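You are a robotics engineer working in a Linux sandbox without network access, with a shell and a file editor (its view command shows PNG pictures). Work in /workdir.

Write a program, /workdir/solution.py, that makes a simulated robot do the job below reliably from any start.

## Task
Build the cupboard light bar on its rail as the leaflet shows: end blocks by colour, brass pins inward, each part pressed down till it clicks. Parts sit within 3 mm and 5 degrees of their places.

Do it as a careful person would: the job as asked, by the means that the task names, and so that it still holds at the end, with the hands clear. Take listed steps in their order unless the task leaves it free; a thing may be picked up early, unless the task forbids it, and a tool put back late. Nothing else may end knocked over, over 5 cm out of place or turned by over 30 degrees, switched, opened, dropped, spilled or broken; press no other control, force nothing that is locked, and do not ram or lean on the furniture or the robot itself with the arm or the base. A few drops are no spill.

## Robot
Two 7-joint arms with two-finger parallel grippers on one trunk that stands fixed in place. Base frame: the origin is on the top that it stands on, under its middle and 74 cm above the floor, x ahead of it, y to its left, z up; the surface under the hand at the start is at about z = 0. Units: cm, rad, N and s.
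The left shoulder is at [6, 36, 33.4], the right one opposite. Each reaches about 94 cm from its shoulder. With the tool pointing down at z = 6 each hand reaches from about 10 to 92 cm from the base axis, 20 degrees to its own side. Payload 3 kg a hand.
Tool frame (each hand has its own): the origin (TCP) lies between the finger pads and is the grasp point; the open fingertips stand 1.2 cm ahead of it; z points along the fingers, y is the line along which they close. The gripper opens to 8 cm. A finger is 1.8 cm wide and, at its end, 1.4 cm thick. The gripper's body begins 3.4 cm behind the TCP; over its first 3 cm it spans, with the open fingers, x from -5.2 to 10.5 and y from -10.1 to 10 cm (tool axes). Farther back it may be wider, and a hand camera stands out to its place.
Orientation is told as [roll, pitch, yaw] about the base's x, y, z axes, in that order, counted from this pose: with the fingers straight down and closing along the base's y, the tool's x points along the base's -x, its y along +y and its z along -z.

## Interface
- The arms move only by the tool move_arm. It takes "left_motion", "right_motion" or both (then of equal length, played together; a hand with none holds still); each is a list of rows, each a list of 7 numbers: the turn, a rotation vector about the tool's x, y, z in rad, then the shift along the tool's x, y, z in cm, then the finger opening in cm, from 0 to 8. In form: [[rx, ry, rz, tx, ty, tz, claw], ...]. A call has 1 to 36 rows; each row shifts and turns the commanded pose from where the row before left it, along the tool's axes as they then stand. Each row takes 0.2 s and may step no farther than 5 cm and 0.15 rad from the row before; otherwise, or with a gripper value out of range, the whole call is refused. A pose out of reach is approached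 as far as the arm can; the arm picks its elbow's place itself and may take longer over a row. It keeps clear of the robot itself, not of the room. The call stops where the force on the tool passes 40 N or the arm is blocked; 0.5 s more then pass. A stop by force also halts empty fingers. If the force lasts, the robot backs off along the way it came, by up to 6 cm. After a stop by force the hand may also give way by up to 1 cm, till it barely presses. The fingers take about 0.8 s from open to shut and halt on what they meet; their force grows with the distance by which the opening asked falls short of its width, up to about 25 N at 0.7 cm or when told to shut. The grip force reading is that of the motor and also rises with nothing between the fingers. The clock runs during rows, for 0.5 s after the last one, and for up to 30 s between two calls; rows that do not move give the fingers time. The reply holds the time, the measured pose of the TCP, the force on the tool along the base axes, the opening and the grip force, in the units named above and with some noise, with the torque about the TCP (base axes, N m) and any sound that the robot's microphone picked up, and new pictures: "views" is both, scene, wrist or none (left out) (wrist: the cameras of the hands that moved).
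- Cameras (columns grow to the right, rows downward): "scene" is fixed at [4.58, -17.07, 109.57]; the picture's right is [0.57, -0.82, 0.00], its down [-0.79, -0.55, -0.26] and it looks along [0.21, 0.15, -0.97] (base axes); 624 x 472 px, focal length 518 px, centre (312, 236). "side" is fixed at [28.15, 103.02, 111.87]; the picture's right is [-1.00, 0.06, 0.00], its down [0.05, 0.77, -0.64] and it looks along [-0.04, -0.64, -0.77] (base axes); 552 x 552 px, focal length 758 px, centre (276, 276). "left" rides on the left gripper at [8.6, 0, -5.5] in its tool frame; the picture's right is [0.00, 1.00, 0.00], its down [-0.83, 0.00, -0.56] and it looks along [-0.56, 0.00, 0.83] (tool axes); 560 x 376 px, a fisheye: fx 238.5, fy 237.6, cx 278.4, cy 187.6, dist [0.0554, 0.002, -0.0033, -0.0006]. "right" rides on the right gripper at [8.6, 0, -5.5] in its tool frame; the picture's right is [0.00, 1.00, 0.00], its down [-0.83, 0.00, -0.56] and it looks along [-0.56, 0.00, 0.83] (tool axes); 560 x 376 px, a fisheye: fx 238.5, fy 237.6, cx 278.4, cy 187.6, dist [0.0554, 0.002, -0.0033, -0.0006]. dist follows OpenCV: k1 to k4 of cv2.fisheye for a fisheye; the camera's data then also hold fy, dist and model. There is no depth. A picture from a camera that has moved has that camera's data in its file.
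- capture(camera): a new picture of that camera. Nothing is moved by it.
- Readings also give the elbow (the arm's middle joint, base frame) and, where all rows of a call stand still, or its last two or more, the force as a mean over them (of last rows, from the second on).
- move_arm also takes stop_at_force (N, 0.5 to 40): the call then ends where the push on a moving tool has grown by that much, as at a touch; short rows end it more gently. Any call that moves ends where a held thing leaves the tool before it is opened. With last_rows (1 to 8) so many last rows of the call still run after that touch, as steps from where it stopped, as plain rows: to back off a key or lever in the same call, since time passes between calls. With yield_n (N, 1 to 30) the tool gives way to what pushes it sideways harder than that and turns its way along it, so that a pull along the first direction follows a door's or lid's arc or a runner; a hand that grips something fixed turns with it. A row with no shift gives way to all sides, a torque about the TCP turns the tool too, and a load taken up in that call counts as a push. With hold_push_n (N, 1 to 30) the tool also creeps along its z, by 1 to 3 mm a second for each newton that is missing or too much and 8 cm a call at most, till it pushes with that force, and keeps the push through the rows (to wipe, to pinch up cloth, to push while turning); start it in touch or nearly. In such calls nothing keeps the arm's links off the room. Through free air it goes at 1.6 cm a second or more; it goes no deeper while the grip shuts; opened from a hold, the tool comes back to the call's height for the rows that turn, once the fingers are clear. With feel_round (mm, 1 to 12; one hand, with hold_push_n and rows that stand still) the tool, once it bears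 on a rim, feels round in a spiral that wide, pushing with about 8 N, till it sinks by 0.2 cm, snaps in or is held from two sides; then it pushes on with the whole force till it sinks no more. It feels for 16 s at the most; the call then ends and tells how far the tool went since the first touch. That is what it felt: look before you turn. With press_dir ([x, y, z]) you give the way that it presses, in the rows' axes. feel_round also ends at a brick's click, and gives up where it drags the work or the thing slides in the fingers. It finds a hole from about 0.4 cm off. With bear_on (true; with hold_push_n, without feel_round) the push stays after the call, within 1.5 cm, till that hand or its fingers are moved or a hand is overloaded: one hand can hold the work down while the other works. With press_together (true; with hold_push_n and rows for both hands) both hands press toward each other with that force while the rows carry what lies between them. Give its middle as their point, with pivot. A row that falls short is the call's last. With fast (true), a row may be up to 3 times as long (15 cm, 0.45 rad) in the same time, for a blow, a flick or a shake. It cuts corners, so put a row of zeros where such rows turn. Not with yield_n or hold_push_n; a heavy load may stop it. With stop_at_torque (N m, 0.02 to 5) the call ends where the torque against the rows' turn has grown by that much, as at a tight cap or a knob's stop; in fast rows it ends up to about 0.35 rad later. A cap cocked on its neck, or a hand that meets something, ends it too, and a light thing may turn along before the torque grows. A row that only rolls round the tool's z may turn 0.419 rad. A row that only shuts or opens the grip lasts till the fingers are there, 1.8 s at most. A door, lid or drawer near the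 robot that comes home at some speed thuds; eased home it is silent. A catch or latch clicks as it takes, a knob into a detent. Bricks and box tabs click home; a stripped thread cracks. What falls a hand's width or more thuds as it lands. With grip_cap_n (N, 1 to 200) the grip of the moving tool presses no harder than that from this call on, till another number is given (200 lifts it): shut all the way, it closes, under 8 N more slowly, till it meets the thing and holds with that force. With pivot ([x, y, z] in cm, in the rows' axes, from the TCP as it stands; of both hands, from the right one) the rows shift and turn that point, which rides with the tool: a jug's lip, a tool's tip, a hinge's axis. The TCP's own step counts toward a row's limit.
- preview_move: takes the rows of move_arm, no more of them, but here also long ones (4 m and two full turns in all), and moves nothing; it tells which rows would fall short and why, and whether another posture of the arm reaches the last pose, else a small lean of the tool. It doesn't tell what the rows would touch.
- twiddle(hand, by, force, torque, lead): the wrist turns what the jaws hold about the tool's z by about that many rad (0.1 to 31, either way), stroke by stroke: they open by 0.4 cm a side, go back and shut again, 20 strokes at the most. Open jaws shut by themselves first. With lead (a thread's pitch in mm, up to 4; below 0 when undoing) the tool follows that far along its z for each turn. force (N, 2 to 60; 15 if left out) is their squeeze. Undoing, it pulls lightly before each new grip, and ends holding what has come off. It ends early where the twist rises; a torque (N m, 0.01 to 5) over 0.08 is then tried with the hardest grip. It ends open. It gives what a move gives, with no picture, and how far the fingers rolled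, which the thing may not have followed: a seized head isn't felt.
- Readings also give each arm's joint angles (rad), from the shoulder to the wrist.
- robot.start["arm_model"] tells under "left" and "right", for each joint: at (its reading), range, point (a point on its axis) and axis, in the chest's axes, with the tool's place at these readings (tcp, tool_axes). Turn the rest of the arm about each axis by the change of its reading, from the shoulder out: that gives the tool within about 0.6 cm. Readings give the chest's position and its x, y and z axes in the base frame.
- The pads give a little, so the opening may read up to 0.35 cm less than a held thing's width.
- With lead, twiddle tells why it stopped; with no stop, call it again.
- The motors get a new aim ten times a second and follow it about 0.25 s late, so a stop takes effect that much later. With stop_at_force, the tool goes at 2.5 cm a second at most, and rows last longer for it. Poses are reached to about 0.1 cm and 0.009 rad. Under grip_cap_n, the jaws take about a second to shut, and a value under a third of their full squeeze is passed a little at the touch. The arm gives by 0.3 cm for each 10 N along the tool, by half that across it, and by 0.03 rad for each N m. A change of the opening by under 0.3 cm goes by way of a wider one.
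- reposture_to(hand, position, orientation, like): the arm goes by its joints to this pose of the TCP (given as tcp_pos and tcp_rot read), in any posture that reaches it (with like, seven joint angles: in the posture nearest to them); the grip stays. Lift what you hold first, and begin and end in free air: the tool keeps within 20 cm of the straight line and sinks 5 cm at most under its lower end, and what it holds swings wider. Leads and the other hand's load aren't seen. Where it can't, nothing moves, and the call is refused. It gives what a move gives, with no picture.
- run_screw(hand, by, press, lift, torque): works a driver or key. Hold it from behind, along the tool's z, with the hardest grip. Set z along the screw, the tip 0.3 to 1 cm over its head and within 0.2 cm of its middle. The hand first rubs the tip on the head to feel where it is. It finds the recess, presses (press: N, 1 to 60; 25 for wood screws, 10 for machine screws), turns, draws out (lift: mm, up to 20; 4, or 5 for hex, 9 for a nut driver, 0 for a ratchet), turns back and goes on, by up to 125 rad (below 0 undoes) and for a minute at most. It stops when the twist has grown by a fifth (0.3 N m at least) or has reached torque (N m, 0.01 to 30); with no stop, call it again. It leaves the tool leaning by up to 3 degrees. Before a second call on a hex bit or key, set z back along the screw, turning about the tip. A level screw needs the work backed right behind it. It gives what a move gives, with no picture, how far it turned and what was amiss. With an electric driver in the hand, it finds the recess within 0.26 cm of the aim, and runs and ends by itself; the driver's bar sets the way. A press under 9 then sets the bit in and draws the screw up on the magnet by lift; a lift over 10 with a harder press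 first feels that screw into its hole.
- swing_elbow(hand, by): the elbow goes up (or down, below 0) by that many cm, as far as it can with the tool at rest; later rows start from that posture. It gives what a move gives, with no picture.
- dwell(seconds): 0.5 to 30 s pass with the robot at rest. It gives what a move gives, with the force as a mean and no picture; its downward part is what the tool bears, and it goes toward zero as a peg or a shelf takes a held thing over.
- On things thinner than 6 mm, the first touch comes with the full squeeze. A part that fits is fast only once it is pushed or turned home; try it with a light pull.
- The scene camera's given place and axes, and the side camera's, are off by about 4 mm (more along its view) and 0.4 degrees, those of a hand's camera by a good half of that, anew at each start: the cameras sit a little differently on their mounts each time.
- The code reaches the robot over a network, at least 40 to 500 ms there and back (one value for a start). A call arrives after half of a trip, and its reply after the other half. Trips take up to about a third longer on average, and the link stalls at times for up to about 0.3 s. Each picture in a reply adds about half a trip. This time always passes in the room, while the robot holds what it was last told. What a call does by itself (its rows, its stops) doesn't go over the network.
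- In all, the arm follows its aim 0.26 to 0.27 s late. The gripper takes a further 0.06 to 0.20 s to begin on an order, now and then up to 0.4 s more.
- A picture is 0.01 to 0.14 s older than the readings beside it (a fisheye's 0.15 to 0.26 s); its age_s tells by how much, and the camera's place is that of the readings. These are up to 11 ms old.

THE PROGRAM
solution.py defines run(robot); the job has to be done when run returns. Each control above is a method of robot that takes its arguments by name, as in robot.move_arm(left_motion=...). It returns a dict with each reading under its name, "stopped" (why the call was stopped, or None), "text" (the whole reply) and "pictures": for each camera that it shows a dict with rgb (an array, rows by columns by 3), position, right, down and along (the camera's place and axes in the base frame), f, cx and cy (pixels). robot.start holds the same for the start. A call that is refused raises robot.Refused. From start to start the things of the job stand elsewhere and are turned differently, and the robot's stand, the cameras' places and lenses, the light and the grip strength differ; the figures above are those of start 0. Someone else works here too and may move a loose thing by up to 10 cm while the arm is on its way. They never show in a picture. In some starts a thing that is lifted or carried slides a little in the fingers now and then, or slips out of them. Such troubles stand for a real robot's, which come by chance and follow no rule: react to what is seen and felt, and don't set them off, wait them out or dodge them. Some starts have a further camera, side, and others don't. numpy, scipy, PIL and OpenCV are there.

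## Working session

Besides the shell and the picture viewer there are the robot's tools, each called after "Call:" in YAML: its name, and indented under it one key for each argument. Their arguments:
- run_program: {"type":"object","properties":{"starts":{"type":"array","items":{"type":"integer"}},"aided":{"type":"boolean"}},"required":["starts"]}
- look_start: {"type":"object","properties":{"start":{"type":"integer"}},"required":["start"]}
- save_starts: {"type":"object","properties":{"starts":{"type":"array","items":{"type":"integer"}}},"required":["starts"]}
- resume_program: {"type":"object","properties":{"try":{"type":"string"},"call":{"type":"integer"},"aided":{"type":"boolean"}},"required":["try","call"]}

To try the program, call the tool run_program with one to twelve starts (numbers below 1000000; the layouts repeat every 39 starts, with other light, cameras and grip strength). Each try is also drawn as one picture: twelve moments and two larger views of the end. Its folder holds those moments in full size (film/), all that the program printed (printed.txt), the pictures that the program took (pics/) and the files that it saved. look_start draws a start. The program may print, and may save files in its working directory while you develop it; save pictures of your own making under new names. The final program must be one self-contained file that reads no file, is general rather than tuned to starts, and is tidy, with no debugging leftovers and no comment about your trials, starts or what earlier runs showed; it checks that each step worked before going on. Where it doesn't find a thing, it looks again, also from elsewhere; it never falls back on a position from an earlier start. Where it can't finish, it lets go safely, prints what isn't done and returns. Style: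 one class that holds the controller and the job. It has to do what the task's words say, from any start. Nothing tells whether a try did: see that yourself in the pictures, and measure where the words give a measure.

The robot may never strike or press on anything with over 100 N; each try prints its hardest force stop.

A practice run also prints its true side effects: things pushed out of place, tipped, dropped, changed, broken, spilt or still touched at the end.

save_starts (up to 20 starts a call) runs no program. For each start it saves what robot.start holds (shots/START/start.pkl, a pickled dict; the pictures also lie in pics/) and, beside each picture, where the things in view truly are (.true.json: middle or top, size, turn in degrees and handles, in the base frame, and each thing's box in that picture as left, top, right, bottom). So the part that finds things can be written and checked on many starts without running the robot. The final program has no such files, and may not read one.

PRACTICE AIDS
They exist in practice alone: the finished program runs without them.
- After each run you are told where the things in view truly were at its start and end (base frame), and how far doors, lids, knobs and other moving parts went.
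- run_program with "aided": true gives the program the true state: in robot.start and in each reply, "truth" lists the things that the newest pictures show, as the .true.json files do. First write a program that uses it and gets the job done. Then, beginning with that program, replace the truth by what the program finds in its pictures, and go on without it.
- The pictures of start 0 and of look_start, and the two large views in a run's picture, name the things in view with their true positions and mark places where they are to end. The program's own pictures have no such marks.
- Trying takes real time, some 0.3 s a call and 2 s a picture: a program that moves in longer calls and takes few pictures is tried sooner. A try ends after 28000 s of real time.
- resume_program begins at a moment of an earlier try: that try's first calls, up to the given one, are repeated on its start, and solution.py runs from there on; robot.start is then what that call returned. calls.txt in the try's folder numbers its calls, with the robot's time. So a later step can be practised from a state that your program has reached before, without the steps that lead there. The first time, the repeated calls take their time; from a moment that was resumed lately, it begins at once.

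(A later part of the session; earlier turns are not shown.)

```bash
cd /workdir/dev; cat tplan.py; echo ------; cat ttumb.py; echo ------; cat util.py; echo -----; cat replay.py; echo ------; cat toss.py; ls ../runs
```

```text
"""Plans whole jobs on saved surveys, without the robot."""
import os,pickle,sys,time,glob
from replay import *
def prepared(n):
    fs=sorted(glob.glob(f'/workdir/runs/*_start{n}/001_survey.pkl'))
    f=f'/tmp/prep{n}.pkl'
    if fs:
        d=pickle.load(open(fs[-1],'rb')); m=Job(SimpleNamespace(start=d['start']))
        if not os.path.exists(f) or os.path.getmtime(f)<os.path.getmtime(fs[-1]):
            m,V,d=load(fs[-1]); m.map_room(V)
            pickle.dump({k:getattr(m,k) for k in('rail','loose','wall','field','corner')},open(f,'wb'))
    else:
        d=util.survey(n); m=Job(SimpleNamespace(start=d['start']))
    vars(m).update(pickle.load(open(f,'rb'))); m.reply=d['views'][0]['read']; m.aim={h:m.tool(h) for h in HANDS}; return m
def show(tag,p,t0):
    g=np.linalg.inv(p.thing.pose)@p.pick@DOWN
    print('  ',tag,p.thing.kind,p.thing.pose[:2,3].round(0),'->',p.goal[:2,3].round(0),p.hand,'cost %.1f'%p.cost,'grip',g[:3,3].round(1),Rotation.from_matrix(g[:3,:3]).as_euler('xyz').round(2),'q',p.posture.round(1),'%.1fs'%(time.time()-t0))
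def go(m,p,Q):
    h=p.hand; m.opening[h]=p.width+.9
    if m.busy not in(None,h) and not m.way(m.busy,Q[m.busy],m.arms[m.busy].rest): print('   NO WAY to park',m.busy,Q[m.busy])
    for o in HANDS:
        if o!=h: Q[o]=m.arms[o].rest
    w=m.way(h,Q[h],p.posture)
    if not w: print('   NO WAY',h,Q[h],p.posture)
    drop=p.goal@p.grip
    Q[h]=m.follow(h,p.posture[None],np.array([p.pick,*p.route,drop,raised(drop,3),raised(drop,5.5)]))[0][0,-1]; m.busy=h
if __name__=='__main__':
  for n in map(int,sys.argv[1:]):
    m=prepared(n); print(n,len(m.loose),'rail cost',m.rail_cost(m.rail.pose[None])); Q={h:m.arms[h].rest for h in HANDS}; T0=time.time()
    B=m.better_rail_pose()
    if B is not None:
        print('  better',B[:2,3]-m.rail.pose[:2,3],heading(B)-heading(m.rail.pose),m.rail_cost(B[None])); ghost=SimpleNamespace(kind='rail',pose=B)
        for part in m.loose:
            if m.box_gap(ghost,apply(part.pose,outline(part.kind))).min()<1.5:
                t0=time.time(); p=next(m.shifting_plans([part],ghost),None)
                if p: show('clear',p,t0); go(m,p,Q); part.pose=p.goal
                else: print('  CANNOT clear',part.kind,part.pose[:2,3])
        t0=time.time(); p=next(m.plans([m.rail],B[None],0,True),None)
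        if p: show('drag',p,t0); go(m,p,Q)
        else: print('  CANNOT drag')
        m.rail.pose=B
    for kind in PLACES:
        for _ in range(12):
            parts=[p for p in m.loose if p.kind==kind]
            if not parts: break
            t0=time.time(); p=next(m.mounting_plans(parts),None)
            if p and p.cost>12 and not getattr(p.thing,'shifted',0):
                p2=next(m.shifting_plans([p.thing],m.rail),None)
                if p2 and p2.cost<p.cost: show('prefer shift to %.0f'%p.cost,p2,t0); go(m,p2,Q); p2.thing.pose=p2.goal; p2.thing.shifted=1; continue
            if p:
                if p.cost>10: show('mount',p,t0)
                go(m,p,Q); m.loose=[x for x in m.loose if x is not p.thing]; p.thing.place=np.linalg.inv(m.rail.pose)@p.goal; m.seated.append(p.thing); continue
            p=next(m.shifting_plans(parts,m.rail),None)
            if p: show('shift',p,t0); go(m,p,Q); p.thing.pose=p.goal
            else: print('  CANNOT',kind,[x.pose[:2,3].round(1) for x in parts]); break
    print('  %.0f s'%(time.time()-T0))
------
from replay import *
KIND={'light rail':'rail','lamp module':'lamp','power block':'power block','sensor block':'sensor block','link piece':'link','opal cover':'cover'}
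fs=sorted(glob.glob('/workdir/runs/0*_start*/*_close.pkl')); ims=[]
for k in list(map(int,sys.argv[1:])) or range(len(fs)):
    m,V,d=load(fs[k]); t=d['truth']; kind=KIND[t['name']]; t0=time.time()
    p=m.find_tumbled(kind,V,np.array(t['centre'])+(1,-1,0))
    h={'lamp':2.15,'power block':2.25,'sensor block':2.25}.get(kind,SIZE[kind][2])
    c=apply(p.pose,np.array([[0,0,h/2]]))[0]
    print(k,kind,'tilt %d/%d'%(np.degrees(np.arccos(p.pose[2,2])),t['tilt']),'yaw %d'%(np.degrees(wrap(2*(heading(p.pose)-np.radians(t['yaw']))))/2),'err',c-t['centre'],'sup %.2f ev %d rival %d'%(p.support,p.evidence,p.rival),'%.1fs'%(time.time()-t0))
------
import numpy as np, cv2, pickle, json
from PIL import Image
def load(f):
    if f.endswith('.pkl'): return pickle.load(open(f,'rb'))['pic']
    d=json.load(open(f[:-4]+'.json')); d['rgb']=np.array(Image.open(f).convert('RGB')); return d
def project(c,P):
    P=np.asarray(P,float); d=P-np.asarray(c['position'])
    x=d@np.asarray(c['right']); y=d@np.asarray(c['down']); z=d@np.asarray(c['along'])
    if c.get('model')=='fisheye':
        r=np.hypot(x,y)+1e-12; th=np.arctan2(r,z); k=c['dist']; t2=th*th
        td=th*(1+t2*(k[0]+t2*(k[1]+t2*(k[2]+t2*k[3]))))
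        return np.stack([c['cx']+c['f']*td*x/r,c['cy']+c['fy']*td*y/r],-1)
    return np.stack([c['cx']+c['f']*x/z,c['cy']+c['f']*y/z],-1)
def ray(c,uv):
    uv=np.asarray(uv,float)
    x=(uv[...,0]-c['cx'])/c['f']; y=(uv[...,1]-c['cy'])/c.get('fy',c['f']); z=np.ones_like(x)
    if c.get('model')=='fisheye':
        td=np.hypot(x,y)+1e-12; th=td.copy(); k=c['dist']
        for _ in range(10):
            t2=th*th; th=td/(1+t2*(k[0]+t2*(k[1]+t2*(k[2]+t2*k[3]))))
        x,y,z=np.sin(th)*x/td,np.sin(th)*y/td,np.cos(th)
    return x[...,None]*np.asarray(c['right'])+y[...,None]*np.asarray(c['down'])+z[...,None]*np.asarray(c['along'])
def onz(c,uv,z):
    r=ray(c,uv); p=np.asarray(c['position']); return p+r*((z-p[2])/r[...,2])[...,None]
def plane(c,o,ex,ey,w,h,res):
    u=(np.arange(int(w/res))+.5)*res-w/2; v=(np.arange(int(h/res))+.5)*res-h/2
    P=np.asarray(o,float)+u[None,:,None]*np.asarray(ex,float)+v[:,None,None]*np.asarray(ey,float)
    uv=project(c,P).astype(np.float32)
    return cv2.remap(c['rgb'],uv[...,0],uv[...,1],cv2.INTER_CUBIC)
def sheet(ims,cols,name,gain=1.0):
    h=max(i.shape[0] for i in ims); w=max(i.shape[1] for i in ims)
    W=np.zeros((h*((len(ims)+cols-1)//cols),w*cols,3),np.uint8)
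    for j,i in enumerate(ims):
        if i.ndim==2: i=np.dstack([i]*3)
        W[(j//cols)*h:(j//cols)*h+i.shape[0],(j%cols)*w:(j%cols)*w+i.shape[1]]=np.clip(i*gain,0,255)
    Image.fromarray(W).save(name)
def grid(im,w,h,res,step=1.0):
    im=im.copy()
    for u in np.arange(-int(w/2/step),int(w/2/step)+1)*step:
        x=int(round((u+w/2)/res-.5)); cv2.line(im,(x,0),(x,10),(0,255,0),1); cv2.putText(im,'%g'%u,(x+2,22),0,0.4,(0,255,0))
        for v in np.arange(-int(h/2/step),int(h/2/step)+1)*step:
            y=int(round((v+h/2)/res-.5)); cv2.circle(im,(x,y),1,(0,255,0),-1)
    return im
def top(c,x,y,z,yaw,w,h,res=0.02,g=True):
    a=np.radians(yaw); ex=[np.cos(a),np.sin(a),0]; ey=[np.sin(a),-np.cos(a),0]
    im=plane(c,[x,y,z],ex,ey,w,h,res)
    return grid(im,w,h,res) if g else im
import glob
def start(s): return pickle.load(open(f'/workdir/shots/{s}/start.pkl','rb'))
def truth(s):
    th={}
    for f in glob.glob(f'/workdir/shots/{s}/pics/*.true.json'):
        for t in json.load(open(f))['things']: th[(t['name'],tuple(t['centre']))]=t
    return list(th.values())
def survey(n):
    f=sorted(glob.glob(f'/workdir/runs/*_start{n}/survey.pkl'))[-1]; d=pickle.load(open(f,'rb'))
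    for v in d['views']: v['pic']['rgb']=cv2.imdecode(v['pic']['rgb'],1)
    return d
-----
import sys,time,pickle,glob,copy; sys.path.insert(0,'/workdir/dev')
from job import *; import util
from tclose import draw
np.set_printoptions(suppress=True,precision=2,linewidth=170)
def rv(T): return np.degrees(Rotation.from_matrix(T[:3,:3]).as_rotvec())
def load(run,n=None):
    f=run if n is None else glob.glob(f'/workdir/runs/{run}/{n:03d}_*.pkl')[0]
    d=pickle.load(open(f,'rb')); m=Job(SimpleNamespace(start=d['start'])); vars(m).update(d['state']); V=[]
    for v in d['views']:
        m.reply=v['read']; V.append(m.view_of(v['cam'],dict(v['pic'],rgb=cv2.imdecode(v['pic']['rgb'],1))))
    m.aim={h:m.tool(h) for h in HANDS}
    return m,V,d
if __name__=='__main__':
    ims=[]
    for a in sys.argv[2:]:
        m,V,d=load(sys.argv[1],int(a)); t=d['thing']
        S=4; im=draw(m,V[0],[m.rail,t] if t is not m.rail else [t],S); c=(m.project(V[0],t.pose[None,:3,3])[0]*S).astype(int)
        ims.append(np.pad(im,((400,400),(400,400),(0,0)))[c[1]+400-260:c[1]+400+260,c[0]+400-230:c[0]+400+230])
    util.sheet(ims,4,'a.png')
------

def run(robot):
    m = LightBar(robot); rng = np.random.default_rng(int(robot.start['left_tcp_pos'][0] * 100) + int(robot.start['time']))
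    for h in HANDS: m.park(h)
    def truths():
        m.park('right'); out = {}
        for c in ('scene', 'right'):
            for t in robot.capture(camera=c)['truth']: out[tuple(t['centre'])] = t
        return list(out.values())
    T = truths(); m.survey() if robot.start['time'] == 0 else None
    rail = [t for t in T if t['name'] == 'light rail'][0]; rx, ry = rail['centre'][:2]
    h = 'right'; m.field = None
    def go(P):
        q, good = m.postures(h, P[None]); c = np.where(good, m.strain(h, q), np.inf)
        return np.isfinite(c.min()) and m.travel(h, q[c.argmin()])
    for rnd in range(3):
        done = 0
        for t in rng.permutation([t for t in T if t is not rail and t['name'] != 'light rail']):
            x, y, z = t['centre']
            if not (17 < x < 47 and -14 < y < (30 if x > 27 else 16)) or done >= 8 or abs(x - rx) < 0.5 and t['tilt'] == 0: continue
            yaw = np.radians(t['yaw']); yaw = wrap(2 * yaw) / 2
            if not go(pose(x, y, 38, yaw=yaw) @ DOWN): continue
            m.set_fingers(h, {'link piece': 4, 'opal cover': 5.4}.get(t['name'], 4.6))
            m.move(h, [pose(x, y, 7, yaw=yaw) @ DOWN]); ok = m.move(h, [pose(x, y, max(1.6, t['foot_top_z'][0] + 1.7), yaw=yaw) @ DOWN], step=.6, stop_at_force=6)
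            m.set_fingers(h, 0); m.move(h, [raised(m.aim[h], 9)], step=2)
            if m.reply[h + '_opening'] > .5:
                on = rng.random() < .35; X = rx + rng.uniform(-2.5, 2.5) if on else rng.choice([rng.uniform(19, 24), rng.uniform(35, 41), rng.uniform(35, 41)]); Y = rng.uniform(-6, 20)
                roll = rng.choice([-1, 1]) * rng.uniform(.5, 1.1); pitch = rng.uniform(-.3, .5); yw = rng.uniform(-.7, .7)
                P = pose(X, Y, 0, roll, pitch, yw) @ DOWN; c, r = m.hand_balls(P, 5); P = raised(P, 4.5 - (c[:, 2] - r).min())
                m.move(h, [pose(X, Y, 14, yaw=yw) @ DOWN, raised(P, 3), P]); m.set_fingers(h, 6); done += 1
                m.move(h, [pose(X, Y, 16, yaw=yw) @ DOWN])
            m.move(h, [raised(m.aim[h], 38 - m.aim[h][2, 3])])
        T = truths()
        views = [m.look(c) for c in ('scene',) + HANDS]
        rows = ((-10, 0, (36, 12, -12, -34)), (6, -np.pi / 2, (40, 14)), (6, np.pi / 2, (-14, -38)), (24, np.pi, (34, 0, -32)))
        views += m.gaze([(rx + dx, ry + dy, CLUTTER_HEIGHT + 7, facing) for dx, facing, column in rows for dy in column])
        m.find_wall(views); m.rail = m.find_rail(views) or m.rail; m.loose = []; m.map_room(views)
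        _keep(m, 'wide', views, truth=T)
        for t in T:
            x, y, z = t['centre']
            if t['name'] != 'light rail' and (t['tilt'] > 3 or t['foot_top_z'][0] > .2 and abs(x - rx) > .15):
                print(rnd, t['name'], t['centre'], t['yaw'], t['tilt'], t['foot_top_z'])
                _keep(m, 'close', m.gaze([(x - 8 * np.cos(a), y - 8 * np.sin(a), 18, a) for a in np.arange(4) * np.pi / 2]), truth=t)
        for hh in HANDS: m.park(hh)
        m.field = None
003_start0
004_start0
005_start4
006_start0
006_start23
007_start0
008_start0
008_start6
009_start16
009_start21
009_start22
009_start23
009_start26
009_start35
010_start4
011_start21
011_start4
012_start21
013_start4
014_start1
014_start10
014_start11
014_start12
014_start13
014_start14
014_start2
014_start3
014_start5
014_start7
014_start8
014_start9
015_start8
016_start14
017_start14
018_start2
018_start7
018_start8
019_start2
020_start2
021_start2
022_start2
023_start2
024_start2
025_start2
026_start2
027_start2
028_start2
028_start7
```

```bash
cd /workdir/dev; sed -n 255,282p sight.py; cat ../runs/014_start14/log.txt | head -80
```

```text
            pixels = self.project(view, spots)
            ahead, behind = self.sample(view.rgb, pixels).max(2).mean(1)
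            vote += self.sample(view.free, pixels).min() * (ahead - behind) / np.sum((view.frame[:3, 3] - block.pose[:3, 3]) ** 2) ** 2
        block.pose = block.pose @ pose(yaw=np.pi * (vote < 0))

    def find_parts(self, views, low, high, doubt):
        """The parts that lie flat on the table within this rectangle, the surest first."""
        parts = [part for part in self.candidates(views, low, high) if self.box_gap(self.rail, part.pose[:3, 3]) > 0.1]
        if parts:
            self.fit(parts + [self.rail], views, (0.6, 0.4, 0.25, 0.15, 0.1), calibrate=('scene',) + HANDS, doubt=doubt)
        found = []
        for part in sorted(parts, key=lambda part: -part.support - part.score):
            if part.support > 0.5 and all(self.box_gap(other, part.pose[:3, 3]) > 0.1 for other in found):
                found.append(part)
                self.find_pin(part, views)
        return found

    def tinted(self, kind, view):
        """The view with a single colour class, that of a kind of part; it counts less where a known thing may be its cause."""
        image = cv2.morphologyEx(np.clip(view.colours @ np.float32(LOOKS[kind]), 0, 1), cv2.MORPH_CLOSE, np.ones((7, 7)))
        known = np.zeros_like(image)
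        for thing in self.things():
            if thing.kind in (kind, 'rail') or {kind, thing.kind} == {'lamp', 'cover'}:
                rings = self.project(view, apply(thing.pose, outline(thing.kind))).reshape(-1, 4, 2)
                for piece in np.hstack([rings[1:], rings[:-1]]):
                    cv2.fillConvexPoly(known, cv2.convexHull(piece.astype(np.int32)), 1)
        return SimpleNamespace(**{**vars(view), 'colours': np.dstack([image * (1 - 0.35 * known), view.free])})

68 survey #1 views 14 found 15 kept 15 seated 0 wall 74.5 rail [29.28 18.5 ] -89.4 sup 0.75 goal False cpu 28
68 plan lamp [36.5  2.3] -> [29.4  3.5  0.5] right cost 2.7 grip [-0.   0.   1.8] [ 0.  0. -0.] q [ 0.9  0.3 -0.   2.4  0.   0.4 -0.7]
  pre #2 sup 1.00 [0.02 0.04] 0.0
  106 REPLY ['stopped in row 3 (right hand): the held thing left the tool; the commanded pose is now the measured one']
  106 SETBACK the lamp is not in the hand right (array([36.04,  2.3 ,  5.93]), 0.0)
168 survey #3 views 14 found 14 kept 14 seated 0 wall 75.0 rail [29.27 18.5 ] -89.4 sup 0.76 goal False cpu 57
168 plan lamp [17.6 18. ] -> [29.4  3.5  0.5] right cost 4.3 grip [ 0.  -0.   1.8] [-0.  0. -0.] q [ 1.2  0.5  0.1  2.2 -0.1  0.5 -0.6]
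  pre #4 sup 0.99 [0.01 0.06] -0.0
  meas #5 rail 0.92 [0.03 0.02] 0.01 | firm 0.97 [0.02 0.02] | loose 0.97 [0.01 0.04] -0.1  op 2.7
  meas #6 rail 1.00 [ 0.   -0.03] 0.02 | firm 0.97 [0.01 0.04] | loose 0.97 [ 0.02 -0.02] -0.1  op 2.7
  before None [-0.02  0.    0.85]  [0.3, 0.4, -0.9]
  221 heard snap
  press 12 [-0.04  0.05 -0.03] CLICK [-2.3, -4.4, 8.0]
  223 SEATED lamp 1
223 plan lamp [38.9 22.8] -> [29.3 13.5  0.5] right cost 1.9 grip [ 0.  -0.   1.8] [-0.  0. -0.] q [ 1.1  0.7 -0.   1.7  0.   0.7 -0.5]
  pre #7 sup 1.00 [0.01 0.03] 0.0
  meas #8 rail 0.93 [-0.03  0.04] -0.08 | firm 0.93 [0.   0.03] | loose 0.93 [-0.    0.04] -0.1  op 2.73
  meas #9 rail 0.92 [ 0.01 -0.02] 0.00 | firm 0.88 [0.   0.05] | loose 0.89 [0.   0.04] -0.1  op 2.73
  before None [-0.04 -0.03  0.79]  [-0.5, -0.5, -0.6]
  252 heard snap
  press 12 [0.03 0.01 0.01] CLICK [0.2, 0.2, -0.3]
  255 SEATED lamp 2
  255 SETBACK there is no way to take the lamp right (array([29.42, 13.55,  7.82]), 3.61)
316 survey #10 views 14 found 12 kept 12 seated 2 wall 75.0 rail [29.32 18.44] -89.4 sup 0.83 goal False cpu 86
  316 SETBACK there is no way to take the lamp right (array([ 43.34, -13.59,  33.8 ]), 8.03)
396 survey #11 views 14 found 12 kept 12 seated 2 wall 75.0 rail [29.31 18.42] -89.4 sup 0.82 goal False cpu 111
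  396 SETBACK there is no way to take the lamp right (array([ 43.33, -13.53,  33.77]), 8.03)
```

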